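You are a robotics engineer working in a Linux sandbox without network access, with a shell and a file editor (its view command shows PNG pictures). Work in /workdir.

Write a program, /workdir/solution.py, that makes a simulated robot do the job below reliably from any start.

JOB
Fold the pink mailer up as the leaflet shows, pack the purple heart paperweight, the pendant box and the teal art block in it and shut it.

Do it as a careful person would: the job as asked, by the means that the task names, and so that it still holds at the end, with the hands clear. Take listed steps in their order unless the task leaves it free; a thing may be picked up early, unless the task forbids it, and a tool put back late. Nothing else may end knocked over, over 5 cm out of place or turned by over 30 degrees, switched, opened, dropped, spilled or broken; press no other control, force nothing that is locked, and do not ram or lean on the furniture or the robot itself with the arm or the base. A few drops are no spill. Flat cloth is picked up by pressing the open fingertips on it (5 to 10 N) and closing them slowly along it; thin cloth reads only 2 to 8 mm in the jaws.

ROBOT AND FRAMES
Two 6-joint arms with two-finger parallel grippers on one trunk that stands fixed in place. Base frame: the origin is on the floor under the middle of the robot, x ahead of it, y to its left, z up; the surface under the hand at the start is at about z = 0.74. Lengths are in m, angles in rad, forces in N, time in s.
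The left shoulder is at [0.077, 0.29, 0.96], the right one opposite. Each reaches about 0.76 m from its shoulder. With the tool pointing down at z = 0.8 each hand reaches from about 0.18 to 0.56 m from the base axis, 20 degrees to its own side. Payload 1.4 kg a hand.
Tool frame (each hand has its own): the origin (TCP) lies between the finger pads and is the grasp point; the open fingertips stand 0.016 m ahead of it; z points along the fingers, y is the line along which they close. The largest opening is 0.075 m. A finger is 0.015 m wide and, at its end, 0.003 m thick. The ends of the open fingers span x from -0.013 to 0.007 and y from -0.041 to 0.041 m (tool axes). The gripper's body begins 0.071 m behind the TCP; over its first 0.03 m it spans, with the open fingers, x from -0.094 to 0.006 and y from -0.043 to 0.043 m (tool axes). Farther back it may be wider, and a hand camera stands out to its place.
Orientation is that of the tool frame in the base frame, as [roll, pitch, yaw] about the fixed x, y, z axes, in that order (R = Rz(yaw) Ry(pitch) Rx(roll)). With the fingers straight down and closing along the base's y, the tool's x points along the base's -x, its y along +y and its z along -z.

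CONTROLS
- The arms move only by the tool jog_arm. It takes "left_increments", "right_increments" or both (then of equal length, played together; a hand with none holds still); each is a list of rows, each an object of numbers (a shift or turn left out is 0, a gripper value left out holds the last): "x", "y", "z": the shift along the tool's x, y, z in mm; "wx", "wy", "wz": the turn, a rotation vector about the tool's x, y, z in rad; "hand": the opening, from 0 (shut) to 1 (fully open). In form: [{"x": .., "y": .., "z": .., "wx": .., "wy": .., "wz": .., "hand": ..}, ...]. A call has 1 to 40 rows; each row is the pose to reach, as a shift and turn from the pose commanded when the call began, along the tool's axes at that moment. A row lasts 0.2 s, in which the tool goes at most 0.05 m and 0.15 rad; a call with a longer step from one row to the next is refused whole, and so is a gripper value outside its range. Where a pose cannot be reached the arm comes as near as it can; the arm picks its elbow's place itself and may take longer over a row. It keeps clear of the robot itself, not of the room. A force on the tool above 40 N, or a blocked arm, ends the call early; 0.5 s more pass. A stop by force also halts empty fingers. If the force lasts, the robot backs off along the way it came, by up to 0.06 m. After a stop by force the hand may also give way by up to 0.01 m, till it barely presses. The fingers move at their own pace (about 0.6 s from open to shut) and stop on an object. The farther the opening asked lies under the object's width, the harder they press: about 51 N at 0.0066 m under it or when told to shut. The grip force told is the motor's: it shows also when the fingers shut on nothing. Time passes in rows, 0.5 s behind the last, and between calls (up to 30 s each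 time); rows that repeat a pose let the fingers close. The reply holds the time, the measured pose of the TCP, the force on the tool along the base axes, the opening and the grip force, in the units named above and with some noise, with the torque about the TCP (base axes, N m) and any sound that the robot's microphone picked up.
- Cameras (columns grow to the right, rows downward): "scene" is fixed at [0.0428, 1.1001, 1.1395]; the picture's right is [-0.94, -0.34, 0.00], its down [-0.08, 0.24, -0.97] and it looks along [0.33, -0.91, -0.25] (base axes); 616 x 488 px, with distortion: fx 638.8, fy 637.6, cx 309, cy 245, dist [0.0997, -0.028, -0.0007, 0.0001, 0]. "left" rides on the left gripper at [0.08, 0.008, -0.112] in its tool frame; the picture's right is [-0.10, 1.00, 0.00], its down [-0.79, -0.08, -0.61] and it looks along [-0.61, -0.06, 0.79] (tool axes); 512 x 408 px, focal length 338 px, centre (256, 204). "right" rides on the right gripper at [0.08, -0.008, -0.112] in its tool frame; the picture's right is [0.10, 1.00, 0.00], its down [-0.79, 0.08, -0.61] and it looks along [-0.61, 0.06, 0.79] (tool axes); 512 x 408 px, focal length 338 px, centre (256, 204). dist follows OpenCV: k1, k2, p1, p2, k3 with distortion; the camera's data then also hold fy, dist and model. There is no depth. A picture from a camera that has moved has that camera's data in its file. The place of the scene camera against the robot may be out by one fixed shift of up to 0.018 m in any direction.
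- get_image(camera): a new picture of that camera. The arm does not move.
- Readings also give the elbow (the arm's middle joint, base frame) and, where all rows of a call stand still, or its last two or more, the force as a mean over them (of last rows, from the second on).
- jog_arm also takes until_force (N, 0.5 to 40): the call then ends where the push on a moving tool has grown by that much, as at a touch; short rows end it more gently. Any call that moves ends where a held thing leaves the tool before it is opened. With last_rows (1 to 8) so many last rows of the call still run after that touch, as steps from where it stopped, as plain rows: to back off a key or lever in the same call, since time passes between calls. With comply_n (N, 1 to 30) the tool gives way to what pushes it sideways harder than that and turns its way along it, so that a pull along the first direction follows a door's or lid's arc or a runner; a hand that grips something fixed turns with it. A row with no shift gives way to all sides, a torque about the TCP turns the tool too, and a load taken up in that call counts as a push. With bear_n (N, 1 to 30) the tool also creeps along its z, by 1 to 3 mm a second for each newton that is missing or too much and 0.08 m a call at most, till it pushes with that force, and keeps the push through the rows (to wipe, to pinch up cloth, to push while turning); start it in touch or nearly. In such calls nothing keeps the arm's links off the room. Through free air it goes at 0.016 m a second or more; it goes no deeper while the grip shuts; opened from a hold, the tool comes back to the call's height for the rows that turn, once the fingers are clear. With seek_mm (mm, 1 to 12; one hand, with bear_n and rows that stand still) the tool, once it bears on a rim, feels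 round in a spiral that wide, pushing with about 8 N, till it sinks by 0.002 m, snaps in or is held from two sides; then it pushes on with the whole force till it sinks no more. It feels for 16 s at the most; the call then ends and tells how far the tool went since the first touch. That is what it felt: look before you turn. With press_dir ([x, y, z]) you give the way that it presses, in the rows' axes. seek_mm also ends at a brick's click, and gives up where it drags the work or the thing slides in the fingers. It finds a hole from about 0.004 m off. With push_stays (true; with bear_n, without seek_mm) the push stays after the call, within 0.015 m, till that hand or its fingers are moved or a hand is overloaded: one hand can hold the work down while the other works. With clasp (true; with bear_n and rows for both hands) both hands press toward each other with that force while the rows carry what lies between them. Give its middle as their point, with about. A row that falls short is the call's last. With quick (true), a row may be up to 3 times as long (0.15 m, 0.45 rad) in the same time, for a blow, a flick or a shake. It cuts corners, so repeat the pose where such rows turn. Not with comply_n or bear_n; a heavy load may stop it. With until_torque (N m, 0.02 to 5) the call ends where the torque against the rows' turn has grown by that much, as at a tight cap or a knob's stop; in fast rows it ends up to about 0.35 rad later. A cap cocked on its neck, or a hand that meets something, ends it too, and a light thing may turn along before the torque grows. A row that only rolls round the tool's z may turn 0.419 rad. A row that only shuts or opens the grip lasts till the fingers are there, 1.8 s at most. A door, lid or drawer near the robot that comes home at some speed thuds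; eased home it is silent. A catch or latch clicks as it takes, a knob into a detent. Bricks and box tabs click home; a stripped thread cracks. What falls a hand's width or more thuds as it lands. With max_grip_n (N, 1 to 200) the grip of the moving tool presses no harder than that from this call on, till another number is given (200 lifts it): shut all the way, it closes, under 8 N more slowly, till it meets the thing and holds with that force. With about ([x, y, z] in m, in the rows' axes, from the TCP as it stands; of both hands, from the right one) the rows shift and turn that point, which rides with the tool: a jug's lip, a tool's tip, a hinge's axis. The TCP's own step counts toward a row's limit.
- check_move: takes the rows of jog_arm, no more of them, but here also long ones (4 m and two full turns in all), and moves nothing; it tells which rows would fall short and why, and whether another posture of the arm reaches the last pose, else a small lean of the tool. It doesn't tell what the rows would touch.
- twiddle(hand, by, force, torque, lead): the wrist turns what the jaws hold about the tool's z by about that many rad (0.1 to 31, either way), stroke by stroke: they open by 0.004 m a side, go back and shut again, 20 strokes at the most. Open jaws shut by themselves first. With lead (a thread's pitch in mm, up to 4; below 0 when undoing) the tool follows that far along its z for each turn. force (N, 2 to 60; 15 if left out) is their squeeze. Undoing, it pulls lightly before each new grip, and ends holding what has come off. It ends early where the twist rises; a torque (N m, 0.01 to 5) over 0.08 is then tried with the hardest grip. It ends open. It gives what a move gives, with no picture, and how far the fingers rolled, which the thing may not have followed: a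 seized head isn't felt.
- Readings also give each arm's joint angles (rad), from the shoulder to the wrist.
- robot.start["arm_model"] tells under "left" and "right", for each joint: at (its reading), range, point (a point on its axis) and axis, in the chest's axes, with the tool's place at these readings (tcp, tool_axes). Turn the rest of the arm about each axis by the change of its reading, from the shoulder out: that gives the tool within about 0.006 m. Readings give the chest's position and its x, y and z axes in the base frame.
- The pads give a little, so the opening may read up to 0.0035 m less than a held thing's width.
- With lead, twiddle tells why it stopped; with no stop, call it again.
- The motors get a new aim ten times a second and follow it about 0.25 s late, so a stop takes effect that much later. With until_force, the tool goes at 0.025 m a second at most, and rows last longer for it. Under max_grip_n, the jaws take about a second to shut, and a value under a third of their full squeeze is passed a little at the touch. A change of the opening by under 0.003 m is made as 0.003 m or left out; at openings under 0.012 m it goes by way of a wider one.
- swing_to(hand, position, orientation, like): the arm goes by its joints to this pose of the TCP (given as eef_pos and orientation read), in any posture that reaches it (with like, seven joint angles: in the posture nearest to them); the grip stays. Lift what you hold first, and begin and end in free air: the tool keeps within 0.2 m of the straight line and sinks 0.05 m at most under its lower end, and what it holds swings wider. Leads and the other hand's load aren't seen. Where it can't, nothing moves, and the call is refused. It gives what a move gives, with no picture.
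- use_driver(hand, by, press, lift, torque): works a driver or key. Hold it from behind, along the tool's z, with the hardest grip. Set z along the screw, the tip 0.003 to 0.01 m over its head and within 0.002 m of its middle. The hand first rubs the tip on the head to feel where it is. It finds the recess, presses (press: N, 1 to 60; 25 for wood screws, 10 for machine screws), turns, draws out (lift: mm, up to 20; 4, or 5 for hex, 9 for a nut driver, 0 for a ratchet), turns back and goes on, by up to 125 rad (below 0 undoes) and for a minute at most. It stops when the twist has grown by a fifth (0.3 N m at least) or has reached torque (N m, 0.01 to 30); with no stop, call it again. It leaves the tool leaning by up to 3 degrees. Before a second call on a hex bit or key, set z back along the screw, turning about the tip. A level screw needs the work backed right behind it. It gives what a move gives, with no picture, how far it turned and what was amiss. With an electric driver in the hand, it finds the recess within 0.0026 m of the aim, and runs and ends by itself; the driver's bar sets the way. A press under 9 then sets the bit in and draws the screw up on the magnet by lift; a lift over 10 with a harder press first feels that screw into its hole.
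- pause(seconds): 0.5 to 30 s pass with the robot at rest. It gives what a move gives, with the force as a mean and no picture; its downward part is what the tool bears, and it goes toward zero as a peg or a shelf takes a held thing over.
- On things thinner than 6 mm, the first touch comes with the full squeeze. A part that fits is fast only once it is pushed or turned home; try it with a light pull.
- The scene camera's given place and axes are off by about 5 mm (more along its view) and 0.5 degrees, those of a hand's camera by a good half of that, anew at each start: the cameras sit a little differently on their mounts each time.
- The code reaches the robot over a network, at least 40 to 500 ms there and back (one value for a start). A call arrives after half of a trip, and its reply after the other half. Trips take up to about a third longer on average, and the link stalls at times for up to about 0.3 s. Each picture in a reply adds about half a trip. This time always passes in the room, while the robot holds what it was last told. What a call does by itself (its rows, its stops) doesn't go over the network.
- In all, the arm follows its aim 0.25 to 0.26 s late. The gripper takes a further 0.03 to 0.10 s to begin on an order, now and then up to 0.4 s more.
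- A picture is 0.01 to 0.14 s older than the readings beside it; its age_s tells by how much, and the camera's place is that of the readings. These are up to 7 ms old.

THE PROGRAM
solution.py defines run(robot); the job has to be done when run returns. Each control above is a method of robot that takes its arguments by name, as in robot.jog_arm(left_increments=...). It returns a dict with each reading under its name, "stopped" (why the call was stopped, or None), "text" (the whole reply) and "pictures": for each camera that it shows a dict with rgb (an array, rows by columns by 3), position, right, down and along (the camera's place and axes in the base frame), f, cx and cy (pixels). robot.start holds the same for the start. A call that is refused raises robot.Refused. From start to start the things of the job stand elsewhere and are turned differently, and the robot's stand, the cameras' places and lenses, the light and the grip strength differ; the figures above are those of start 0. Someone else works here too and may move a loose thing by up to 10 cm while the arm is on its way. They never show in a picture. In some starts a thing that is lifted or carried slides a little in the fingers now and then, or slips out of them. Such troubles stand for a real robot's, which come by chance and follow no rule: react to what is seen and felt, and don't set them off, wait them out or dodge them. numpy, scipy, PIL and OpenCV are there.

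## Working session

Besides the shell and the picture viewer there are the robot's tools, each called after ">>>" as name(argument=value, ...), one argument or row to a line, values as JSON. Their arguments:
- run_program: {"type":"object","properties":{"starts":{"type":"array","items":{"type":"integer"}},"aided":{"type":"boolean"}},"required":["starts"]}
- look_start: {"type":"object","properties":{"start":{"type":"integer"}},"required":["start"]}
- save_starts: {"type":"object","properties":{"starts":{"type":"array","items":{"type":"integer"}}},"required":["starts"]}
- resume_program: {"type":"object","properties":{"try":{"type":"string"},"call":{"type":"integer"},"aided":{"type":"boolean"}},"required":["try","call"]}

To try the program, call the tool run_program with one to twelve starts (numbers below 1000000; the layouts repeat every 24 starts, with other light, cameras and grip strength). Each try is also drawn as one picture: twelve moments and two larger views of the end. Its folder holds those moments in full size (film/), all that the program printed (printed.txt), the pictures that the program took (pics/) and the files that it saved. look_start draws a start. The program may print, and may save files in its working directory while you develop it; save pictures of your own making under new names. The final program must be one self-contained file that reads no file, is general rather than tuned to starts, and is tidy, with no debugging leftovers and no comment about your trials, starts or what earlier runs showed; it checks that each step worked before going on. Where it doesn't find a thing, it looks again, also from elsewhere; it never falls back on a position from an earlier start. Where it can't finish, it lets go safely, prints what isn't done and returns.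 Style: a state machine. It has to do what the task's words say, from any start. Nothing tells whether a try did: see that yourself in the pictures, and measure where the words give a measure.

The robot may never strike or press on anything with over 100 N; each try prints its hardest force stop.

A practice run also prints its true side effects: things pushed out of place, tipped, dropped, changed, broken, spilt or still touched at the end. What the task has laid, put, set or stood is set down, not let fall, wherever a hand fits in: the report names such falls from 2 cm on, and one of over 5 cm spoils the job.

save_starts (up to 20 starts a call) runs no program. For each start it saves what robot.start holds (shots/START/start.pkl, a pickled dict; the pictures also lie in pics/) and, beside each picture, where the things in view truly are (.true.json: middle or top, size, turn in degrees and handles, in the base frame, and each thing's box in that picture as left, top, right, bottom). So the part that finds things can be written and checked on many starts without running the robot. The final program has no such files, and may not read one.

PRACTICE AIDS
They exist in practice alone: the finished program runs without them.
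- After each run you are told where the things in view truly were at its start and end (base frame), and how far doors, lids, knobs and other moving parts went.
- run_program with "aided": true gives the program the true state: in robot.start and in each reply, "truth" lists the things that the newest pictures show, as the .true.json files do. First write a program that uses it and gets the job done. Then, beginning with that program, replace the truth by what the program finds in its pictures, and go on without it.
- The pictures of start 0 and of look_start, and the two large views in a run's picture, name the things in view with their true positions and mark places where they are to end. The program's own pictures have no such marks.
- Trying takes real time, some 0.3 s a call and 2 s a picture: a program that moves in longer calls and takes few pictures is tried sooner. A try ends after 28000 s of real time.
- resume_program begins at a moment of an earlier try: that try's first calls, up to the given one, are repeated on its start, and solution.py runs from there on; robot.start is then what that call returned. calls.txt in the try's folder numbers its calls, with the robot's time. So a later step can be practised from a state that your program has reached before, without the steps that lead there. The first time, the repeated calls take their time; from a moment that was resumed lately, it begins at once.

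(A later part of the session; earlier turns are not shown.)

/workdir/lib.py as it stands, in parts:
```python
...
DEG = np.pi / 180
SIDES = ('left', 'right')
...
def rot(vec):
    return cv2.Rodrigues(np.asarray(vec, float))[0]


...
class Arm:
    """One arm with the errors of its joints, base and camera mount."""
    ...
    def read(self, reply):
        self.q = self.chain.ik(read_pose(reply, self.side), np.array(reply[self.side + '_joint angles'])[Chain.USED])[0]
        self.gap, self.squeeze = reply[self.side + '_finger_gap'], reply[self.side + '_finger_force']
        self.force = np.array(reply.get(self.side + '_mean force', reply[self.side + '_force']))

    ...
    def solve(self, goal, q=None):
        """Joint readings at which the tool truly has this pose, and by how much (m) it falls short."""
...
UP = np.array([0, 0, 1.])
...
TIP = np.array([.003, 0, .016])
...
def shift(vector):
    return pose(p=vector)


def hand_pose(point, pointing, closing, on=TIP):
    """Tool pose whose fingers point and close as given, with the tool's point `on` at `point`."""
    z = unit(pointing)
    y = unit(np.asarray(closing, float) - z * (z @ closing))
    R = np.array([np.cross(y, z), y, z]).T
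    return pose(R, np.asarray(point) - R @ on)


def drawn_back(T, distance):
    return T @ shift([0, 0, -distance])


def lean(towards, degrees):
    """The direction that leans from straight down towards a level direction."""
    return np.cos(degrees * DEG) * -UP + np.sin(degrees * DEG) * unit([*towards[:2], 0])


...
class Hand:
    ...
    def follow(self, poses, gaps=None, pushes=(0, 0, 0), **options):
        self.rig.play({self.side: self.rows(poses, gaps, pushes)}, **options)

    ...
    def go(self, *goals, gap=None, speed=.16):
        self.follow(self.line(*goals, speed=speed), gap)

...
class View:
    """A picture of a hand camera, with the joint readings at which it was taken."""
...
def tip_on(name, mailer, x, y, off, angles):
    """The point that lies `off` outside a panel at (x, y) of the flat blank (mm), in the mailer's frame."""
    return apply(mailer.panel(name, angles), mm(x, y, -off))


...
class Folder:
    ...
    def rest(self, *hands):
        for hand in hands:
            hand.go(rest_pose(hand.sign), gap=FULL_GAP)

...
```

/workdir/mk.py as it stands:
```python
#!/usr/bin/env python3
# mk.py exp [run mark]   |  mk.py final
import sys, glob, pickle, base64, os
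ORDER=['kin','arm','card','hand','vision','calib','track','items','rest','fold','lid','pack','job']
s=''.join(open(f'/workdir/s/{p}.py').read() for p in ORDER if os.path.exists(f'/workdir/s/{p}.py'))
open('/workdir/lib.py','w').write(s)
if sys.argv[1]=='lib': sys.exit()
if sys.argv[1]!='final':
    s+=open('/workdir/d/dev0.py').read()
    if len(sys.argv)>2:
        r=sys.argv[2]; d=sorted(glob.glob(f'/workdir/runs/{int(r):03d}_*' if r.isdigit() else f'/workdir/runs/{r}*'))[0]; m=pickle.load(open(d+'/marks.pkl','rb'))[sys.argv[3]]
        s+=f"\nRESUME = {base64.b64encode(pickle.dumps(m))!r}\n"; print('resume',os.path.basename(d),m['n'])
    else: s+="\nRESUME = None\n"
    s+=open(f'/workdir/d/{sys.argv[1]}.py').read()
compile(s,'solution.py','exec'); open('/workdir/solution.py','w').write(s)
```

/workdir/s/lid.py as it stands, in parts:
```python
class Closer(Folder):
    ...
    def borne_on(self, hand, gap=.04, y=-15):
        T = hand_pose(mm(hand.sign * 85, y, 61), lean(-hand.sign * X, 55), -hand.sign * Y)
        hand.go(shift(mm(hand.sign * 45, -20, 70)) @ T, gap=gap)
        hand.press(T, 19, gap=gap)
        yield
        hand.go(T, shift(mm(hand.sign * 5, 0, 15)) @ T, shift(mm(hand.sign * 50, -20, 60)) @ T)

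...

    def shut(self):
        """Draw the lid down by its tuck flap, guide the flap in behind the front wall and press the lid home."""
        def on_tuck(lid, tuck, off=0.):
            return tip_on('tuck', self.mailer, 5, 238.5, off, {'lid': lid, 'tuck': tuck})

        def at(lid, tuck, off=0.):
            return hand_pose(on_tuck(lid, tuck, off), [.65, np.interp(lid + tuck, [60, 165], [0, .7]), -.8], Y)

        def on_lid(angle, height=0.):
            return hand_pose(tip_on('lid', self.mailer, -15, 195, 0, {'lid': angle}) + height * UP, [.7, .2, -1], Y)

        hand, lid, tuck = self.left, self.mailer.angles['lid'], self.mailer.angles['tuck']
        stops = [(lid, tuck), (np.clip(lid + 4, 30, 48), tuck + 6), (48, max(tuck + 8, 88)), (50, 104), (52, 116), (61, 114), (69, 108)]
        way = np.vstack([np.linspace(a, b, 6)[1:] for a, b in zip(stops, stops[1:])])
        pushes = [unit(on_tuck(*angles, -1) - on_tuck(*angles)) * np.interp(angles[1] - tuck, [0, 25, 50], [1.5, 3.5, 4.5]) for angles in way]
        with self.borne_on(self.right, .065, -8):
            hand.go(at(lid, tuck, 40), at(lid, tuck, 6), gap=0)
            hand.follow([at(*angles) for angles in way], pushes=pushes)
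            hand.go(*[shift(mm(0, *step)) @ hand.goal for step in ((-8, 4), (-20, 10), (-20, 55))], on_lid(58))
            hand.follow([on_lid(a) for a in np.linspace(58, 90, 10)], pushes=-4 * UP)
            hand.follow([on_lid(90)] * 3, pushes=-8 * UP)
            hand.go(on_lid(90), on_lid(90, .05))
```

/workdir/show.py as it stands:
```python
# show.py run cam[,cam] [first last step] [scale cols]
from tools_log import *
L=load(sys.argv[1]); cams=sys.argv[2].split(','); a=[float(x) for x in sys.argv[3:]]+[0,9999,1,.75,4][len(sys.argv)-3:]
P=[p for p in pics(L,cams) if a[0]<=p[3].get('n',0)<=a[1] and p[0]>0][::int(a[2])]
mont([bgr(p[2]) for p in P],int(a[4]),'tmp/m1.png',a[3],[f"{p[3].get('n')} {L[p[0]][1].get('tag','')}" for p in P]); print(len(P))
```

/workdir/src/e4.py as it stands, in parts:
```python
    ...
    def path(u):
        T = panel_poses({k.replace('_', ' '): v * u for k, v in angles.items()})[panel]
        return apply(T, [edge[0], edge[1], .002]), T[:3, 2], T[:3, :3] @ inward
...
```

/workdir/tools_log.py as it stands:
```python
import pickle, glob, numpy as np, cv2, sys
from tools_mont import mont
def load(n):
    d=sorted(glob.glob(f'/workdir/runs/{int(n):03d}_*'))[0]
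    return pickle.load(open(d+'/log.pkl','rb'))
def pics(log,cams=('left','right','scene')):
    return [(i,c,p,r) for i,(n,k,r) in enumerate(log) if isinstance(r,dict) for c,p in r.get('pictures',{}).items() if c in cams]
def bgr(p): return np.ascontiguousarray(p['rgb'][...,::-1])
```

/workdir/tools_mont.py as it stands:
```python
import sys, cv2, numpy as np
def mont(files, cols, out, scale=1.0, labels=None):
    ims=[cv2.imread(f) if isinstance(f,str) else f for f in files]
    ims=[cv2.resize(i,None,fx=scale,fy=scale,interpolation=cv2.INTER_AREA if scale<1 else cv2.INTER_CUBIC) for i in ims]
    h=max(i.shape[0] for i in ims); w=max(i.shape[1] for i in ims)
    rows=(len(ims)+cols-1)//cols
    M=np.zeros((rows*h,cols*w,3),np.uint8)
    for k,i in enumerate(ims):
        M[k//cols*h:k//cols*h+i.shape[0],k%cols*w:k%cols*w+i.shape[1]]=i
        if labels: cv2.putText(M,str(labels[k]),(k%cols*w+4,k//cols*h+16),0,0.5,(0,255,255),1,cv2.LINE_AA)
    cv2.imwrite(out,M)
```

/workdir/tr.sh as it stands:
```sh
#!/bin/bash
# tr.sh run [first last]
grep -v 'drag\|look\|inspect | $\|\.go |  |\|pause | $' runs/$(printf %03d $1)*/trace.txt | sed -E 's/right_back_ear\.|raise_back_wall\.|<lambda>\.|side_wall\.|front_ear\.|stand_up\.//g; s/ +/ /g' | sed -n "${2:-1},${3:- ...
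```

```bash
cd /workdir; ./tr.sh 66; ./py show.py 66 scene 366 410 1 0.7 3
```

```text
MARK crease1 366
 369 651 borne_on.press | |r [ 81 -16 65] d[-4 -1 4] g40.3/0 F21
 370 652 borne_on.press | M=401,7,-87,t0 |r [ 81 -16 65] d[-4 -1 4] g40.3/0 F17
 371 657 crease_tuck.pinch.go | M=401,8,-87,t0 |l [-61 53 227] d[-3 -1 2] g39.1/0 F2
 373 661 crease_tuck.pinch.grip | |l [-26 55 190] d[-1 1 2] g2.3/31 F1
 375 666 crease_tuck | B=85 lid=-26 tuck=109 M=401,8,-88,t0 |l [-24 84 150] d[1 0 7] g2.3/32 F5
 377 677 crease_tuck.pause | M=402,8,-88,t0
 378 679 crease_tuck | B=91 lid=5 tuck=68 |l [-25 17 166] d[0 0 0] g2.3/31 F2
 380 681 crease_tuck.let_go.grip | lid=-1 |l [-25 17 166] d[ 0 0 -1] g24.4/0 F1
 382 683 crease_tuck.let_go.go | tuck=65 |l [-58 -19 175] d[ 1 0 -1] g24.4/0 F1
 384 689 borne_on.go | M=402,9,-88,t0 |r [136 -36 119] d[ 1 -1 -2] g40.3/0 F2
MARK shut1 389
 392 701 borne_on.press | |r [ 82 -10 65] d[-3 -2 4] g64.3/0 F23
 393 702 borne_on.press | |r [ 81 -10 66] d[-4 -2 5] g64.3/0 F18
 395 712 shut | B=90 lid=52 tuck=116 M=403,10,-88,t0 |l [ 5 -34 75] d[ 0 11 11] g0.0/37 F4
 397 715 shut.go | lid=15 tuck=87 |l [-14 -25 108] d[ 1 -4 3] g0.0/37 F2
 398 718 shut | lid=27 tuck=101 |l [-23 -43 55] d[-8 -8 -4] g0.0/37 F3
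 400 720 shut | tuck=103 |l [-23 -41 53] d[-8 -6 -7] g0.0/37 F5
 402 722 shut.go | lid=19 tuck=67 |l [-17 -36 108] d[-2 -1 -2] g0.0/37 F1
 403 724 borne_on.go | M=404,11,-89,t0 |r [137 -27 119] d[ 2 1 -2] g64.5/0 F2
 404 727 rest.go | M=405,11,-89,t0 |r [165 -69 216] d[0 1 1] g75.0/0 F2
 405 730 rest.go | M=437,15,-103,t0 |l [-165 -70 214] d[ 0 0 -1] g75.0/0 F1
MARK shut2 408
 411 737 borne_on.press | |r [82 -9 65] d[-3 -1 4] g66.4/0 F23
 412 738 borne_on.press | |r [82 -9 65] d[-3 -1 4] g66.4/0 F20
 414 749 shut | lid=54 tuck=116 M=438,15,-103,t0 |l [ 4 -33 77] d[-1 10 11] g0.0/36 F4
 416 752 shut.go | lid=15 tuck=91 |l [-13 -24 108] d[ 2 -6 1] g0.0/35 F3
 417 755 shut | lid=34 tuck=106 |l [-20 -44 58] d[ -5 -10 -4] g0.0/35 F3
 419 756 shut | |l [-21 -42 55] d[-6 -8 -7] g0.0/35 F4
 421 758 shut.go | lid=19 tuck=66 |l [-17 -36 111] d[-2 -3 -1] g0.0/35 F1
 422 760 borne_on.go | lid=22 M=442,17,-105,t0 |r [136 -26 120] d[ 1 2 -1] g66.4/0 F1
 424 766 rest.go | M=476,11,-119,t0 |l [-165 -70 217] d[0 0 2] g75.0/0 F1
MARK shut3 427
MARK end 427
10
```

View /workdir/tmp/m1.png

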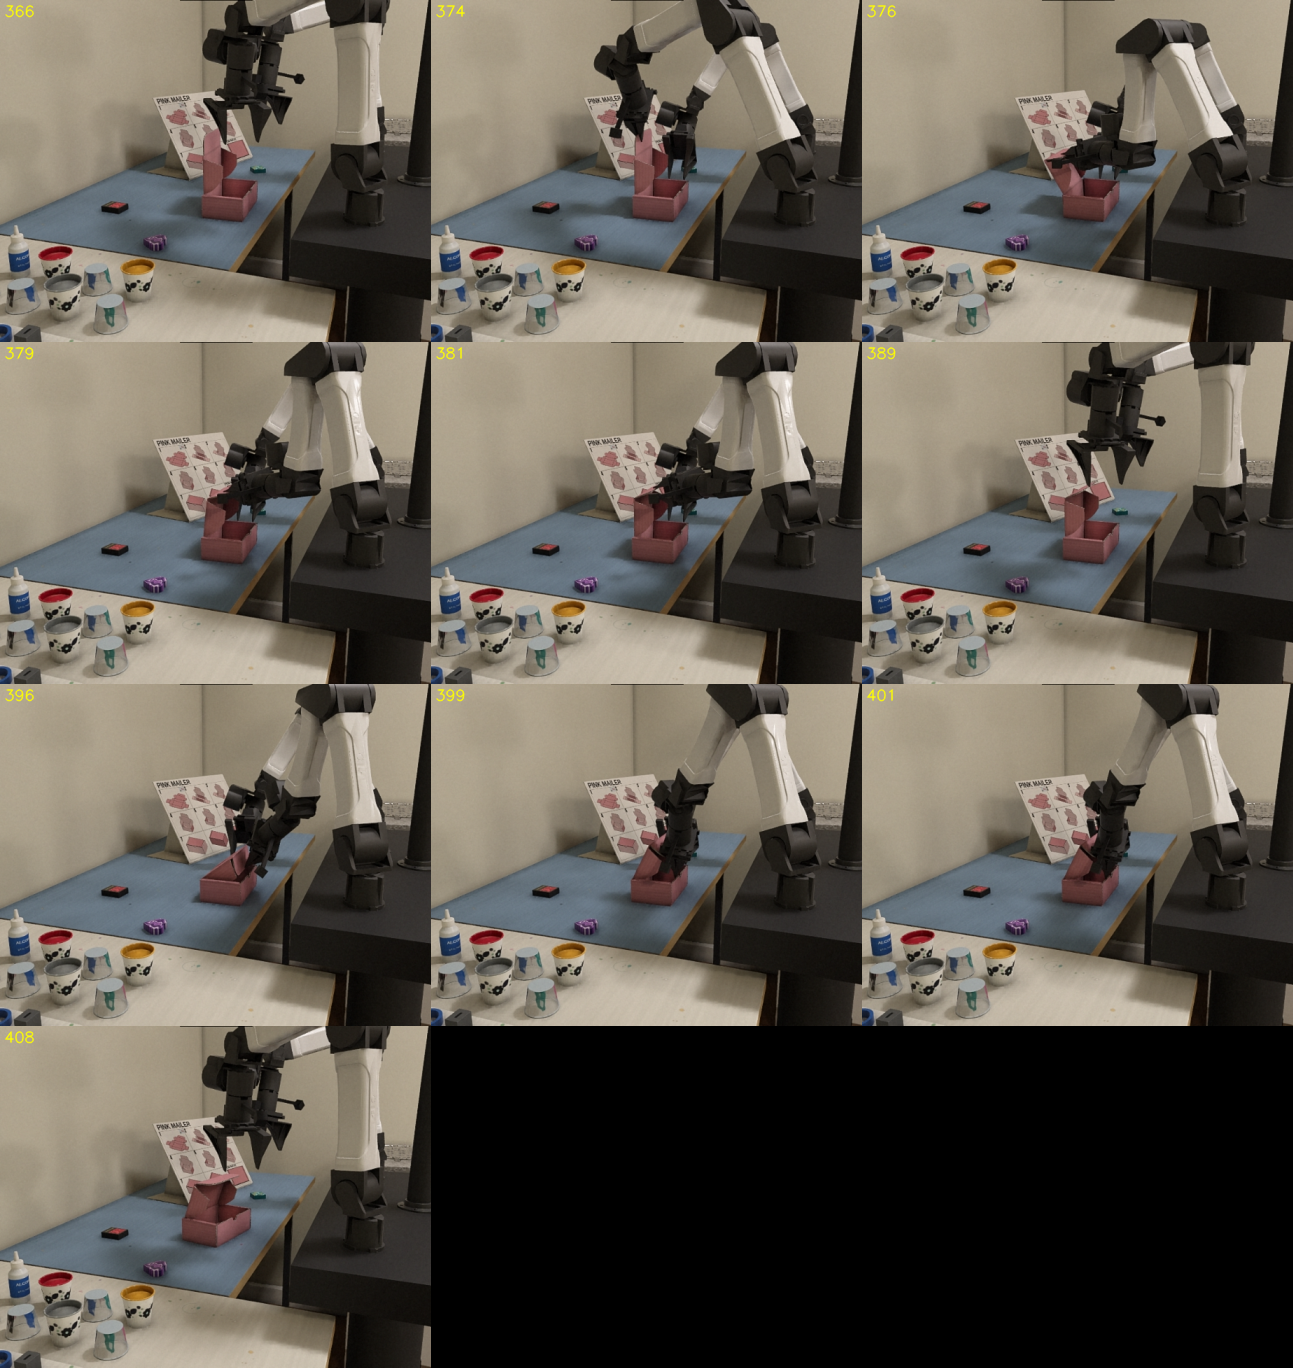

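```bash
cd /workdir; python3 - <<'E'
s=open('s/lid.py').read()
i=s.index("    def shut")
s=s[:i]+'''    def shut(self):
        """Straddle the tuck flap's crease: one finger bends the flap in behind the front wall, the other presses the lid home."""
        def tips(lid, tuck):
            return [tip_on(name, self.mailer, 0, y, 0, {'lid': lid, 'tuck': tuck}) for name, y in (('lid', 182), ('tuck', 238))]

        def at(point, finger, slope, gap):
            turn = rot(X * slope)
            return hand_pose(point, turn @ lean(X, 45), turn @ Y, TIP + [0, finger * gap / 2, 0])

        def leading(angles):
            on_lid, on_tuck = tips(*angles)
            span = on_lid - on_tuck
            slope, gap = max(np.arctan2(span[2], span[1]), -15 * DEG), np.linalg.norm(span)
            levers = [(tips(*(angles + step))[1] - on_tuck)[1:] / DEG for step in np.eye(2)]
            moments = np.clip((angles - first) / 35, 0, 1) * [.17, .13]
            return at(on_tuck, -1, slope, gap), gap, np.r_[0, np.linalg.solve(levers, moments)]

        hand = self.left
        first = lid, tuck = np.array([self.mailer.angles['lid'], self.mailer.angles['tuck']])
        stops = [first, (np.clip(lid + 4, 30, 48), tuck + 6), (47, max(tuck + 8, 88)), (50, 104), (52, 114), (61, 113), (68, 108)]
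        poses, gaps, pushes = zip(*[leading(angles) for a, b in zip(stops, stops[1:]) for angles in np.linspace(a, b, 6, endpoint=False)])
        lids = np.r_[68, 68, 69, np.linspace(70, 91, 8)]
        opening = np.interp(lids, [68, 76], [gaps[-1] + .006, .068])
        with self.borne_on(self.right, .065, -8):
            hand.go(shift(.045 * UP) @ poses[0], shift(.006 * UP) @ poses[0], gap=gaps[0])
            hand.follow(poses, gaps, pushes, max_grip_n=12)
            hand.follow([at(tips(a, 90)[0], 1, np.interp(a, [68, 80], [30, 8]) * DEG, gap) for a, gap in zip(lids, opening)], opening, -4 * UP)
            hand.follow([hand.goal] * 3, pushes=-9 * UP)
            hand.go(drawn_back(hand.goal, .09))
            self.rest(hand)
'''
open('s/lid.py','w').write(s)
E
./py mk.py f1 66 shut1; ./py mock.py; ./py mock.py ff
```

```text
resume 066_start0 389
  ! shut {'l tuck~finger': 0, 'l lid~finger': 0}
  ! shut {'l tuck~finger': 2}
  ! shut {'l tuck~finger': 4}
  ! shut.go {'l tuck~finger': 4}
time 22.8 calls 407
time 23.200000000000003 calls 407
```

>>> resume_program(
  try="066_start0",
  call=389,
  aided=true,
)

```text
start 0: the program ran to its end; ended at 732 s after 22 calls; force stops 0; side effects: none; picture: runs/067_start0/film.png
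truly, at the start (base frame, m): pink mailer middle [0.405, -0.06, 0.741], turned -68.0 degrees; purple heart paperweight middle [0.484, 0.293, 0.748], turned 101.0 degrees; pink mailer inside top [0.408, -0.058, 0.743], turned -68.0 degrees; pendant box middle [0.691, 0.121, 0.748], turned 87.0 degrees; teal art block middle [0.436, -0.408, 0.748], turned 35.0 degrees; pink mailer front wall middle [0.33, -0.089, 0.741], turned to 0.0 degrees (shut 90.0, open 0.0); pink mailer right front ear middle [0.371, -0.189, 0.741], turned to -0.0 degrees (shut 90.0, open 0.0); pink mailer left inner wall middle [0.337, 0.109, 0.741], turned to -0.0 degrees (shut 90.0, open 0.0); pink mailer left wall top middle [0.349, 0.08, 0.741], turned to -0.0 degrees (shut 90.0, open 0.0); pink mailer left outer wall middle [0.361, 0.05, 0.741], turned to -0.0 degrees (shut 90.0, open 0.0); pink mailer left front ear middle [0.291, 0.011, 0.741], turned to -0.0 degrees (shut 90.0, open 0.0); pink mailer right outer wall middle [0.448, -0.169, 0.741], turned to -0.0 degrees (shut 90.0, open 0.0); pink mailer right wall top middle [0.46, -0.199, 0.741], turned to -0.0 degrees (shut 90.0, open 0.0); pink mailer left back ear middle [0.438, 0.069, 0.741], turned to 0.0 degrees (shut 90.0, open 0.0); pink mailer right inner wall middle [0.472, -0.228, 0.741], turned to -0.0 degrees (shut 90.0, open 0.0); pink mailer back wall middle [0.479, -0.03, 0.741], turned to -0.0 degrees (shut 90.0, open 0.0)
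truly, at the end (base frame, m): purple heart paperweight middle [0.484, 0.293, 0.748], turned 101.0 degrees; pendant box middle [0.691, 0.121, 0.748], turned 87.0 degrees; teal art block middle [0.436, -0.408, 0.748], turned 35.0 degrees; pink mailer left wall top middle [0.399, 0.096, 0.8], turned to 83.3 degrees (shut 90.0, open 0.0); pink mailer right wall top middle [0.406, -0.074, 0.8], turned to 79.3 degrees (shut 90.0, open 0.0); pink mailer left outer wall middle [0.398, 0.099, 0.771], turned to 89.6 degrees (shut 90.0, open 0.0); pink mailer left lid wing middle [0.4, 0.085, 0.776], turned to 99.1 degrees (shut 90.0, open 0.0); pink mailer left inner wall middle [0.399, 0.092, 0.772], turned to 95.9 degrees (shut 90.0, open 0.0); pink mailer right outer wall middle [0.406, -0.078, 0.771], turned to 89.6 degrees (shut 90.0, open 0.0); pink mailer right inner wall middle [0.406, -0.07, 0.773], turned to 99.9 degrees (shut 90.0, open 0.0); pink mailer right lid wing middle [0.407, -0.063, 0.776], turned to 98.6 degrees (shut 90.0, open 0.0); pink mailer lid middle [0.403, 0.011, 0.797], turned to 91.5 degrees (shut 90.0, open 0.0); pink mailer front wall middle [0.35, 0.009, 0.77], turned to 89.3 degrees (shut 90.0, open 0.0); pink mailer tuck flap middle [0.353, 0.009, 0.769], turned to 88.1 degrees (shut 90.0, open 0.0); pink mailer back wall middle [0.453, 0.013, 0.771], turned to 91.1 degrees (shut 90.0, open 0.0); gold paste cup middle [0.41, 0.49, 0.768], turned -40.0 degrees
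truly, parts that move: pink mailer front wall turns from 90 (shut) to 0 (open) degrees: 0 at the start, 0 to 89.6 on the way, 89.3 at the end; pink mailer right front ear turns from 90 (shut) to 0 (open) degrees: -0 at the start, -0 to -0 on the way, -0 at the end; pink mailer left inner wall turns from 90 (shut) to 0 (open) degrees: -0 at the start, -0 to 95.9 on the way, 95.9 at the end; pink mailer left wall top turns from 90 (shut) to 0 (open) degrees: -0 at the start, -0 to 83.5 on the way, 83.3 at the end; pink mailer left outer wall turns from 90 (shut) to 0 (open) degrees: -0 at the start, -0 to 89.6 on the way, 89.6 at the end; pink mailer left front ear turns from 90 (shut) to 0 (open) degrees: -0 at the start, -0 to -0 on the way, -0 at the end; pink mailer right outer wall turns from 90 (shut) to 0 (open) degrees: -0 at the start, -0 to 90.5 on the way, 89.6 at the end; pink mailer right wall top turns from 90 (shut) to 0 (open) degrees: -0 at the start, -0 to 79.4 on the way, 79.3 at the end
392 oL=90 tL=84 iL=96 beL=90 feL=89 B=91 F=90 wL=99 oR=90 beR=90 tR=79 iR=100 feR=89 wR=99 tuck=65 (0.402, 0.009, -88.0, 0)
411 oL=90 tL=83 iL=96 beL=90 feL=89 B=91 F=89 wL=99 lid=92 oR=90 beR=90 tR=79 iR=100 feR=89 wR=99 tuck=88 (0.402, 0.011, -88.0, 0)
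```

```bash
cd /workdir; ./tr.sh 67; ./py show.py 67 scene 392 430 1 0.7 3
```

```text
MARK shut1 392
 395 702 borne_on.press | |r [ 82 -10 66] d[-3 -2 5] g64.3/0 F23
 396 703 borne_on.press | |r [ 82 -10 65] d[-3 -2 4] g64.3/0 F18
 398 714 shut | lid=69 tuck=106 |l [ -1 -29 80] d[-1 1 2] g34.9/1 F4
 400 718 shut | lid=92 tuck=88 |l [ -4 -54 54] d[-4 2 1] g68.3/0 F12
 402 720 shut | |l [ -4 -53 55] d[-4 3 1] g68.0/0 F20
 405 724 shut.rest.go | M=402,10,-88,t0 |l [-165 -70 216] d[0 0 1] g75.0/0 F1
 406 727 borne_on.go | M=402,11,-88,t0 |r [136 -28 119] d[ 1 0 -2] g64.5/0 F2
MARK end 411
5
```

```bash
cd /workdir; sed -i 's/hand.follow(\[hand.goal\] \* 3, pushes=-9 \* UP)/hand.follow([hand.goal] * 3, pushes=-6 * UP)/' s/lid.py; cat s/vision.py s/calib.py
```

```text
class View:
    """A picture of a hand camera, with the joint readings at which it was taken."""

    def __init__(self, picture, arm):
        self.arm, self.gap = arm, arm.gap
        self.f, self.centre = picture['f'], np.array([picture['cx'], picture['cy']])
        axes = Rot.from_matrix(np.array([picture['right'], picture['down'], picture['along']]).T).as_matrix()
        self.q = arm.chain.ik(pose(axes, picture['position']) @ inv(MOUNT[arm.side]), arm.q)[0]
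        self.sag = arm.sag(self.q)
        self.rgb = cv2.GaussianBlur(picture['rgb'].astype('f4'), (0, 0), .7)
        logs = np.log(cv2.GaussianBlur(self.rgb, (0, 0), .7) + 3)
        self.red, self.yellow = logs[..., 0] - logs[..., 1], logs[..., 1] - logs[..., 2]
        self.bright = self.rgb.max(2)
        self.pink = (self.red > .17) & (self.red < .7) & (self.yellow > -.13) & (self.yellow < .1 + .2 * self.red) & (self.bright > 45)
        self.blue = (self.red < -.04) & (self.red > -.33) & (self.yellow < .05) & (self.yellow > -.25) & (self.bright > 45)

    def camera(self, error=None):
        return self.arm.tool(self.q, error, self.sag) @ self.arm.mount(error)

    def pixels(self, points):
        """Pixels of points in the camera's frame."""
        return points[..., :2] / np.maximum(points[..., 2:], 1e-3) * self.f + self.centre

    def project(self, points):
        return self.pixels(apply(inv(self.camera()), points))

    def on_plane(self, pixels, z):
        """Where the rays of these pixels meet the level plane at height z."""
        C = self.camera()
        pixels = np.asarray(pixels, float)
        rays = np.concatenate([(pixels - self.centre) / self.f, np.ones(pixels.shape[:-1] + (1,))], -1) @ C[:3, :3].T
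        return C[:3, 3] + rays * ((z - C[2, 3]) / np.minimum(rays[..., 2:], -1e-3))


def sample(image, pixels, outside=0.):
    return map_coordinates(image, [pixels[..., 1], pixels[..., 0]], order=1, cval=outside, output=float)


def find_blank(view):
    """Rough place (x, y, yaw) of the flat blank on the table, and how well it matches."""
    cell, half = .005, 56
    xs, ys = np.arange(-.1, 1., cell), np.arange(-.6, .6, cell)
    grid = np.stack([*np.meshgrid(xs, ys), np.full((len(ys), len(xs)), TABLE)], -1)
    local = apply(inv(view.camera()), grid)
    evidence = sample(view.pink.astype('f4') - view.blue, view.pixels(local)) * (local[..., 2] > .05)
    best = (-np.inf, None)
    for yaw in np.arange(0, 360, 4) * DEG:
        shape = np.zeros((2 * half + 1,) * 2, 'u1')
        for panel in PANELS.values():
            corners = panel[3] @ rot([0, 0, yaw])[:2, :2].T / cell + half
            cv2.fillPoly(shape, [np.round(corners).astype('i4')], 1)
        kernel = 2. * shape - cv2.dilate(shape, np.ones((11, 11)))
        score = cv2.filter2D(evidence.astype('f4'), -1, kernel.astype('f4'), borderType=cv2.BORDER_CONSTANT) / shape.sum()
        row, col = np.unravel_index(score.argmax(), score.shape)
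        if score[row, col] > best[0]:
            best = score[row, col], np.array([xs[col], ys[row], yaw])
    return best[1], best[0]


def rim_edges(view, T, reach):
    """Where the picture turns from pink to table, across the rim of the blank at T in the camera's frame."""
    at = view.pixels(apply(T, RIM))
    along = view.pixels(apply(T, RIM + np.cross([0, 0, .001], RIM_NORMAL))) - at
    across = np.c_[along[:, 1], -along[:, 0]] / (np.linalg.norm(along, axis=1)[:, None] + 1e-9)
    across *= np.sign(((view.pixels(apply(T, RIM + .001 * RIM_NORMAL)) - at) * across).sum(1))[:, None]
    steps = np.arange(-reach - 3, reach + 3.1, .5)
    probes = at[:, None] + steps[:, None] * across[:, None]
    redness = sample(view.rgb[..., 0] - view.rgb[..., 2], probes)
    framed = (sample(view.pink.astype('f4'), probes[:, :-12]) > .5) & (sample(view.blue.astype('f4'), probes[:, 12:]) > .5)
    drop = (redness[:, 4:-8] - redness[:, 8:-4]) * framed
    steps = steps[6:-6]
    k = np.clip(np.argmax(drop * np.exp(-.5 * (steps / reach) ** 2), 1), 1, len(steps) - 2)
    a, b, c = (drop[np.arange(len(k)), k + d] for d in (-1, 0, 1))
    good = (a > 0) & (c > 0) & (b >= a) & (b >= c) & (b > 8)
    offset = steps[k] + .25 * (a - c) / np.minimum(a - 2 * b + c, -1e-6)
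    return RIM[good], (at + offset[:, None] * across)[good], across[good]


def nudge(x):
    return pose(rot(x[:3]), x[3:6])


def fit_blank(view, mailer):
    """Pose of the flat blank in the camera's frame and the weights of that measurement, or None."""
    T = inv(view.camera()) @ mailer
    for reach in (36, 28, 20, 12, 6, 3, 3):
        points, found, across = rim_edges(view, T, reach)
        if len(points) < 45:
            return None

        def gaps(x):
            return ((view.pixels(apply(nudge(x) @ T, points)) - found) * across).sum(1)

        fit = least_squares(lambda x: np.r_[gaps(x), x[:3] * reach * 3, x[3:] * reach * 100], np.zeros(6),
                            loss='cauchy', f_scale=max(.5, reach / 6), max_nfev=12)
        T = nudge(fit.x) @ T
    rest = gaps(np.zeros(6))
    if np.median(np.abs(rest)) > .5:
        return None
    J = np.array([(gaps(d) - rest) / 1e-5 for d in np.eye(6) * 1e-5]).T
    spread = np.linalg.inv(J.T @ J / len(J) * 12 + np.eye(6)) * .3 ** 2 + np.diag([.001 ** 2] * 3 + [.0002 ** 2] * 3)
    return T, np.linalg.cholesky(np.linalg.inv(spread)).T


def apex(gap, sign):
    """The end of one finger as its camera sees it, in the tool's frame."""
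    return np.array([.0045, sign * (gap / 2 + .0013), .016])


def find_apexes(views):
    """Pixels of both fingers' ends, from pictures taken at one opening."""
    view = views[0]
    image = np.percentile([v.bright for v in views], 70, axis=0).astype('f4')
    to_camera = inv(MOUNT[view.arm.side])
    found = []
    for sign in (1, -1):
        tip, root = view.pixels(apply(to_camera, apex(view.gap, sign) + [[0, 0, 0], [0, sign * .001, -.015]]))
        ahead = unit(tip - root)
        steps = np.arange(-26, 26, .25)
        grid = tip + np.stack(np.meshgrid(steps, steps), -1)
        patch = sample(image, grid)
        dark = patch < (np.percentile(patch, 5) + np.percentile(patch, 65)) / 2
        _, labels, stats, _ = cv2.connectedComponentsWithStats(dark.astype('u1'))
        finger = grid[labels == 1 + stats[1:, cv2.CC_STAT_AREA].argmax()]
        lead = finger @ ahead
        end = finger[lead > lead.max() - 3].mean(0)
        found.append(end + ahead * (np.percentile(lead[lead > lead.max() - 3], 92) - end @ ahead))
    return np.array(found)


def viewing_pose(side, place, target, heading):
    """Tool pose that puts the camera at place, looking at target, with the picture's down towards heading."""
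    along = unit(np.asarray(target) - place)
    down = np.array([np.cos(heading), np.sin(heading), 0])
    down = unit(down - along * (down @ along))
    return pose(np.array([np.cross(down, along), down, along]).T, place) @ inv(MOUNT[side])


def park_pose(side):
    return pose(DOWN, [.26, .36 if side == 'left' else -.36, .98])


def adjust(rig, sightings, place, apexes=()):
    """Fit both arms' errors and the blank's place to all sightings of it; return that place."""
    def misfit(x):
        errors = dict(zip(SIDES, x[3:].reshape(2, -1) * Arm.SPREAD))
        mailer = on_table(*(place + x[:3] * .01))
        parts = [x[3:]]
        for view, T, weights in sightings:
            E = inv(view.camera(errors[view.arm.side])) @ mailer @ inv(T)
            e = weights @ np.r_[cv2.Rodrigues(E[:3, :3])[0].ravel(), E[:3, 3]]
            parts.append(e / (1 + e @ e / 30) ** .25)
        for view, pixels in apexes:
            tips = apply(inv(view.arm.mount(errors[view.arm.side])), [apex(view.gap, 1), apex(view.gap, -1)])
            e = (view.pixels(tips) - pixels).ravel() / .4
            parts.append(e / (1 + e @ e / 100) ** .25)
        return np.concatenate(parts)

    x = np.concatenate([np.zeros(3)] + [rig[side].error / Arm.SPREAD for side in SIDES])
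    fit = least_squares(misfit, x, max_nfev=8)
    for side, error in zip(SIDES, fit.x[3:].reshape(2, -1)):
        rig[side].error = error * Arm.SPREAD
    print('adjust', len(sightings), round(fit.cost, 1))
    return place + fit.x[:3] * .01


def survey(rig):
    """Find the blank and calibrate both arms on it."""
    for side in SIDES:
        rig.swing(side, rig[side].solve(park_pose(side))[0])
    sightings, apexes, place = [], [], None
    for side, g in zip(SIDES, (1, -1)):
        arm = rig[side]
        rig.swing(side, arm.solve(pose(DOWN, [.3, g * .04, 1.]))[0])
        view = rig.look(side)
        rough, score = find_blank(view)
        print(side, 'rough', rough, score)
        place = rough if place is None else place
        seen = fit_blank(view, on_table(*rough))
        if seen:
            sightings.append((view, *seen))
            place = adjust(rig, sightings, place, apexes)
        middle = apply(on_table(*place), [0, .03, 0])
        for dx, dy, z, heading in ((-.18, .0, .26, 0), (-.2, .16, .28, -.6), (-.05, .2, .27, -1.5), (-.1, .1, .36, -1.),
                                   (-.16, -.1, .3, .5), (-.06, -.12, .3, 1.3), (-.12, .05, .3, 1.), (.0, .1, .3, -1.7),
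                                   (-.24, .05, .22, .0), (-.1, .0, .34, -.2)):
            T = viewing_pose(side, middle + [dx, g * dy, z], middle + [.04, 0, 0], g * heading)
            q, short = arm.solve(T, arm.chain.at)
            T = arm.tool(q)
            if short > .03 or T[2, 3] < TABLE + .08:
                continue
            try:
                rig.swing(side, np.clip(q, arm.chain.range[:, 0] + .03, arm.chain.range[:, 1] - .03))
            except rig.robot.Refused:
                continue
            view = rig.look(side)
            seen = fit_blank(view, on_table(*place))
            if seen:
                sightings.append((view, *seen))
        views = [view for view, _, _ in sightings if view.arm is arm]
        apexes.append((views[0], find_apexes(views)))
        place = adjust(rig, sightings, place, apexes)
        rig.swing(side, arm.solve(park_pose(side), arm.chain.at)[0])
    return place, sightings
```

```bash
cd /workdir; cat > tmp/ds.py <<'E'
import sys; sys.path.insert(0,'/workdir')
from tools_log import *
rows=[]
for r in range(45,68):
    try: L=load(r)
    except Exception as e: print(r,'none'); continue
    P=[p for p in pics(L,('left','right')) if 'known' in p[3] and 'inspect' in p[3].get('where','')]
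    print(r,[p[3]['n'] for p in P][::2])
E
./py tmp/ds.py; ./py show.py 64 left,right 0 999 1 0.75 4; ./py show.py 61 left,right 0 999 1 0.75 4
```

```text
45 [47]
46 [71, 95, 119, 143, 167, 191, 215, 226]
47 [62, 77, 92, 107]
48 []
49 []
50 [50, 62, 93, 124]
51 [50, 63, 94, 109, 124, 139, 154]
52 [50, 63]
53 [50, 63, 96, 129, 161, 194, 227]
54 [50, 63]
55 [50, 63, 94, 109, 123, 135]
56 [50, 63, 87, 111, 139, 167, 195]
57 [114, 144, 174, 204]
58 [114, 135, 152]
59 [114, 156, 178]
60 [114, 162, 189, 216]
61 [165, 186, 207, 228, 266, 300]
62 [303, 382, 400]
63 [269, 314]
64 [269, 300]
65 [303, 332, 361, 378, 393, 408]
66 [364, 387, 406, 425]
67 [390, 409]
4
12
```

View /workdir/tmp/m1.png

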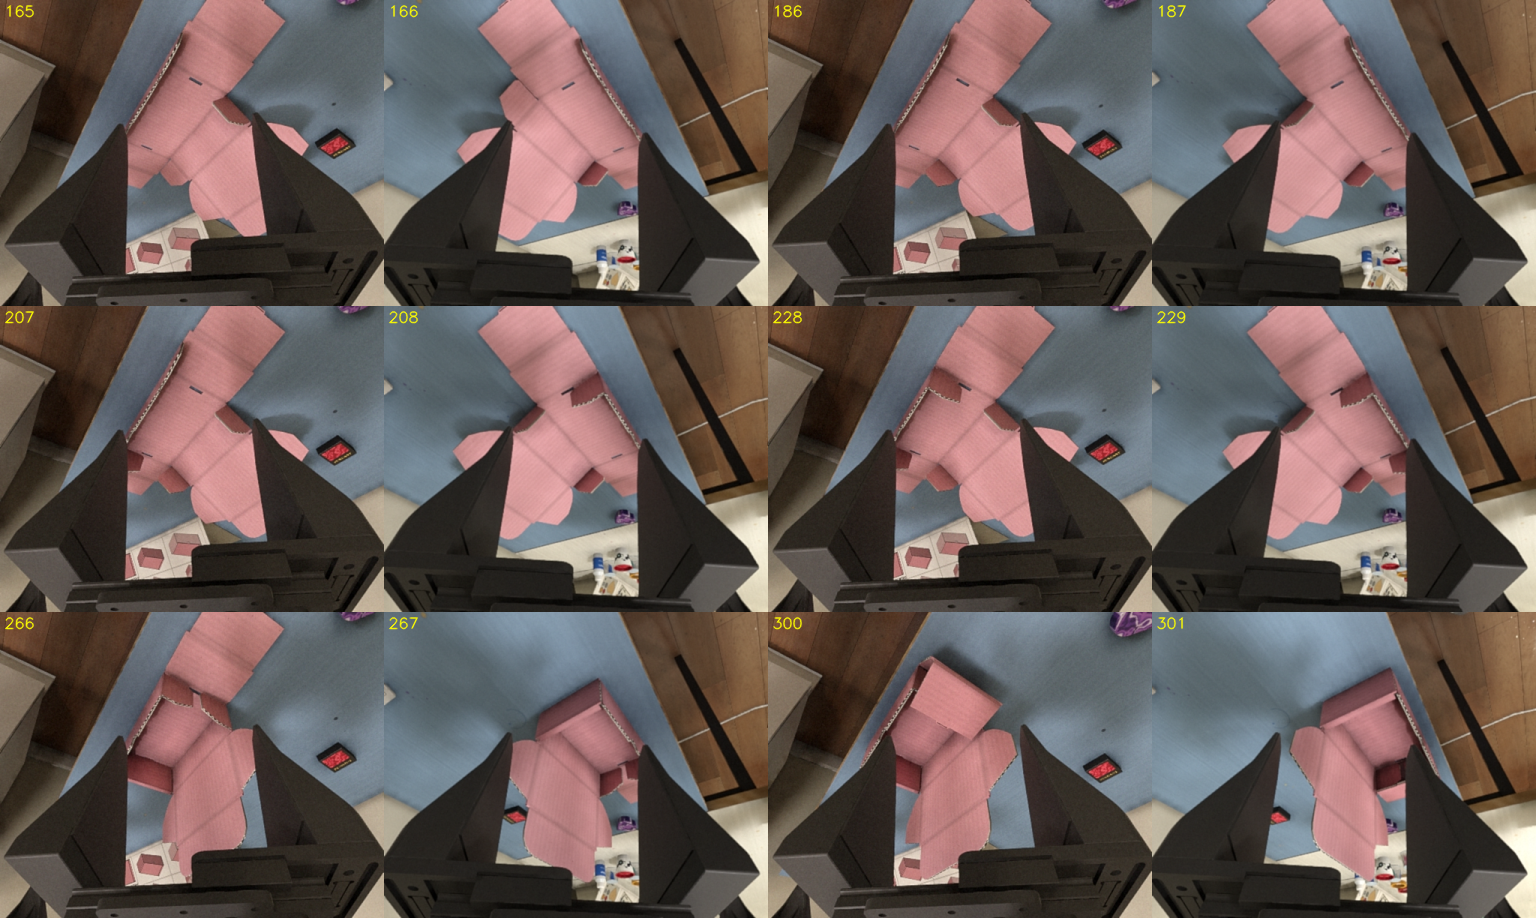

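```bash
cd /workdir; cat > ds.py <<'E'
# dataset of inspections: [(tag, views, place, angles, tilt)]
import sys; sys.path.insert(0,'/workdir')
from tools_log import *
import lib
from lib import *
NAME = dict(F='front', B='back', lid='lid', tuck='tuck', **{a + t: b + t for a, b in dict(fe='front ear', be='back ear', o='outer', t='top', i='inner', w='wing').items() for t in 'LR'})
def start_of(r):
    d=sorted(glob.glob(f'/workdir/runs/{int(r):03d}_*'))[0]
    m=pickle.load(open(d+'/marks.pkl','rb')); return next(iter(m.values()))['start']
def build(runs,out):
    D=[]
    for r in runs:
        L=load(r); st=start_of(r)
        for i,(n,k,rep) in enumerate(L[:-2]):
            if n=='get_image' and k['camera']=='left' and 'inspect' in rep.get('where','') and 'known' in rep:
                last=L[i+2][2]
                if last.get('M') is None: continue
                D.append(dict(tag=f"{r}:{rep['n']}",start=st,pics=[(s,L[i+j][2]['pictures'][s],L[i+j][2]['arms'][s]) for j,s in enumerate(SIDES)],M=last['M'],angles={NAME[a]:v for a,v in last['known'].items()},belief=rep.get('belief')))
    pickle.dump(D,open(out,'wb')); return D
def views(d):
    V=[]
    for s,p,a in d['pics']:
        arm=Arm(d['start'],s); arm.error=a['error']; arm.q=a['q']; arm.gap=a['gap']; V.append(View(p,arm))
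    return V
if __name__=='__main__':
    D=build([50,53,55,56,57,58,59,60,61,62,63,64,65,66,67],'/workdir/tmp/ds0.pkl')
    for d in D: print(d['tag'],np.round(d['M'],3),np.round((d['belief'][0]-np.array(d['M'][:3])*[1,1,DEG])*[1e3,1e3,1/DEG],1),' '.join(f'{k}={v:.0f}' for k,v in d['angles'].items() if abs(v)>3 and abs(v-90)>3))
E
./py mk.py lib; ./py ds.py | cut -c1-170; cat geo.py | head -50
```

```text
# offline clearance model
from lib import *
from scipy.spatial import cKDTree
def gripper_points(gap):
    P=[];tag=[]
    zs=np.r_[16,14,12,9,6,3,0,np.arange(-4,-61,-4)]
    for z in zs:
        xmin=np.interp(-z,[-16,0,20,40,52,60],[2,-15,-40,-63,-95,-95]); t=np.interp(-z,[-16,-14,0,10,20,40,52,60],[1.5,3,5,8,13,23,36,38])
        for g in (1,-1):
            for x in np.linspace(xmin,5,max(2,int((5-xmin)/5)+1)):
                for y in np.linspace(0,t,max(2,int(t/6)+1)): P.append((x,g*(gap*500+y),z)); tag.append('tip' if z>=0 else 'finger')
    for z in (-60,-72,-85):
        for x in np.linspace(-94,6,15):
            for y in np.linspace(-43,43,13): P.append((x,y,z)); tag.append('palm')
    for z in np.arange(-90,-176,-8):
        for a in np.arange(0,6.28,.3): P.append((-44+30*np.cos(a),30*np.sin(a),z)); tag.append('motor')
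    for x in np.arange(-14,80,6):
        for d in ((5,0),(-5,0),(0,5),(0,-5)): P.append((x,d[0],-112+d[1])); tag.append('stalk')
    for x in (74,88,102):
        for y in (-20,-10,0,10,20):
            for z in (-128,-116,-104): P.append((x,y,z)); tag.append('cam')
    return np.array(P)/1000,np.array(tag)
SPH=np.array([unit(v) for v in np.random.RandomState(0).randn(80,3)])
def arm_points(arm,q,gap):
    T=arm.tool(q); P,tag=gripper_points(gap); P=[apply(T,P)]; tag=list(tag)
    _,pts,ax=arm.chain.frames(q+arm.error[:6]); pts=apply(arm.base(arm.error),pts)
    for a,b,r,n in ((pts[1],pts[2],.04,'upper'),(pts[2],pts[3],.04,'fore'),(pts[3],pts[4],.04,'wrist'),(pts[4],pts[4]+ax[4]*.045,.035,'j5'),(pts[4],pts[4]-ax[4]*.03,.03,'j5')):
        for s in np.linspace(0,1,8): P.append(a+s*(b-a)+r*SPH); tag+=[n]*len(SPH)
    return np.vstack(P),np.array(tag)
def poly_dist(p2,outline):
    a=outline; b=np.roll(outline,-1,0); d=b-a
    t=np.clip(((p2[:,None]-a)*d).sum(-1)/(d*d).sum(-1),0,1)
    dist=np.linalg.norm(p2[:,None]-a-t[...,None]*d,axis=-1).min(1)
    x,y=p2[:,0:1],p2[:,1:2]
    ins=(((a[:,1]>y)!=(b[:,1]>y))&(x<(b[:,0]-a[:,0])*(y-a[:,1])/(b[:,1]-a[:,1]+1e-12)+a[:,0])).sum(1)%2==1
    return np.where(ins,0,dist)
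def panel_clear(P,tag,M,angles,skip=('tip',),limit=.012):
    out=[]; keep=~np.isin(tag,skip); P=P[keep]; tag=tag[keep]
    for n,T in panel_poses(angles).items():
        if n is None: continue
        L=apply(inv(M@T),P); near=np.abs(L[:,2]-.0015)<limit+.002
        if not near.any(): continue
        d=np.hypot(poly_dist(L[near,:2],PANELS[n][3]),np.maximum(np.abs(L[near,2]-.0015)-.0015,0))
        if d.min()<limit: out.append(f"{n}~{tag[near][d.argmin()]}:{d.min()*1e3:.0f}")
    z=P[:,2][~np.isin(tag,('upper',))]-TABLE
    if z.min()<limit: out.append(f"table~{tag[~np.isin(tag,('upper',))][z.argmin()]}:{z.min()*1e3:.0f}")
    return out
def arm_clear(A,B):
    d,i=cKDTree(B[0]).query(A[0]); k=d.argmin(); return d[k],A[1][k],B[1][i[k]]
def margins(arm,q): return np.minimum(q-arm.chain.range[:,0],arm.chain.range[:,1]-q)/DEGTraceback (most recent call last):
  File "/workdir/ds.py", line 26, in <module>
    D=build([50,53,55,56,57,58,59,60,61,62,63,64,65,66,67],'/workdir/tmp/ds0.pkl')
  File "/workdir/ds.py", line 13, in build
    L=load(r); st=start_of(r)
                  ~~~~~~~~^^^
  File "/workdir/ds.py", line 9, in start_of
    m=pickle.load(open(d+'/marks.pkl','rb')); return next(iter(m.values()))['start']
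                                                     ~~~~^^^^^^^^^^^^^^^^^^
StopIteration
```

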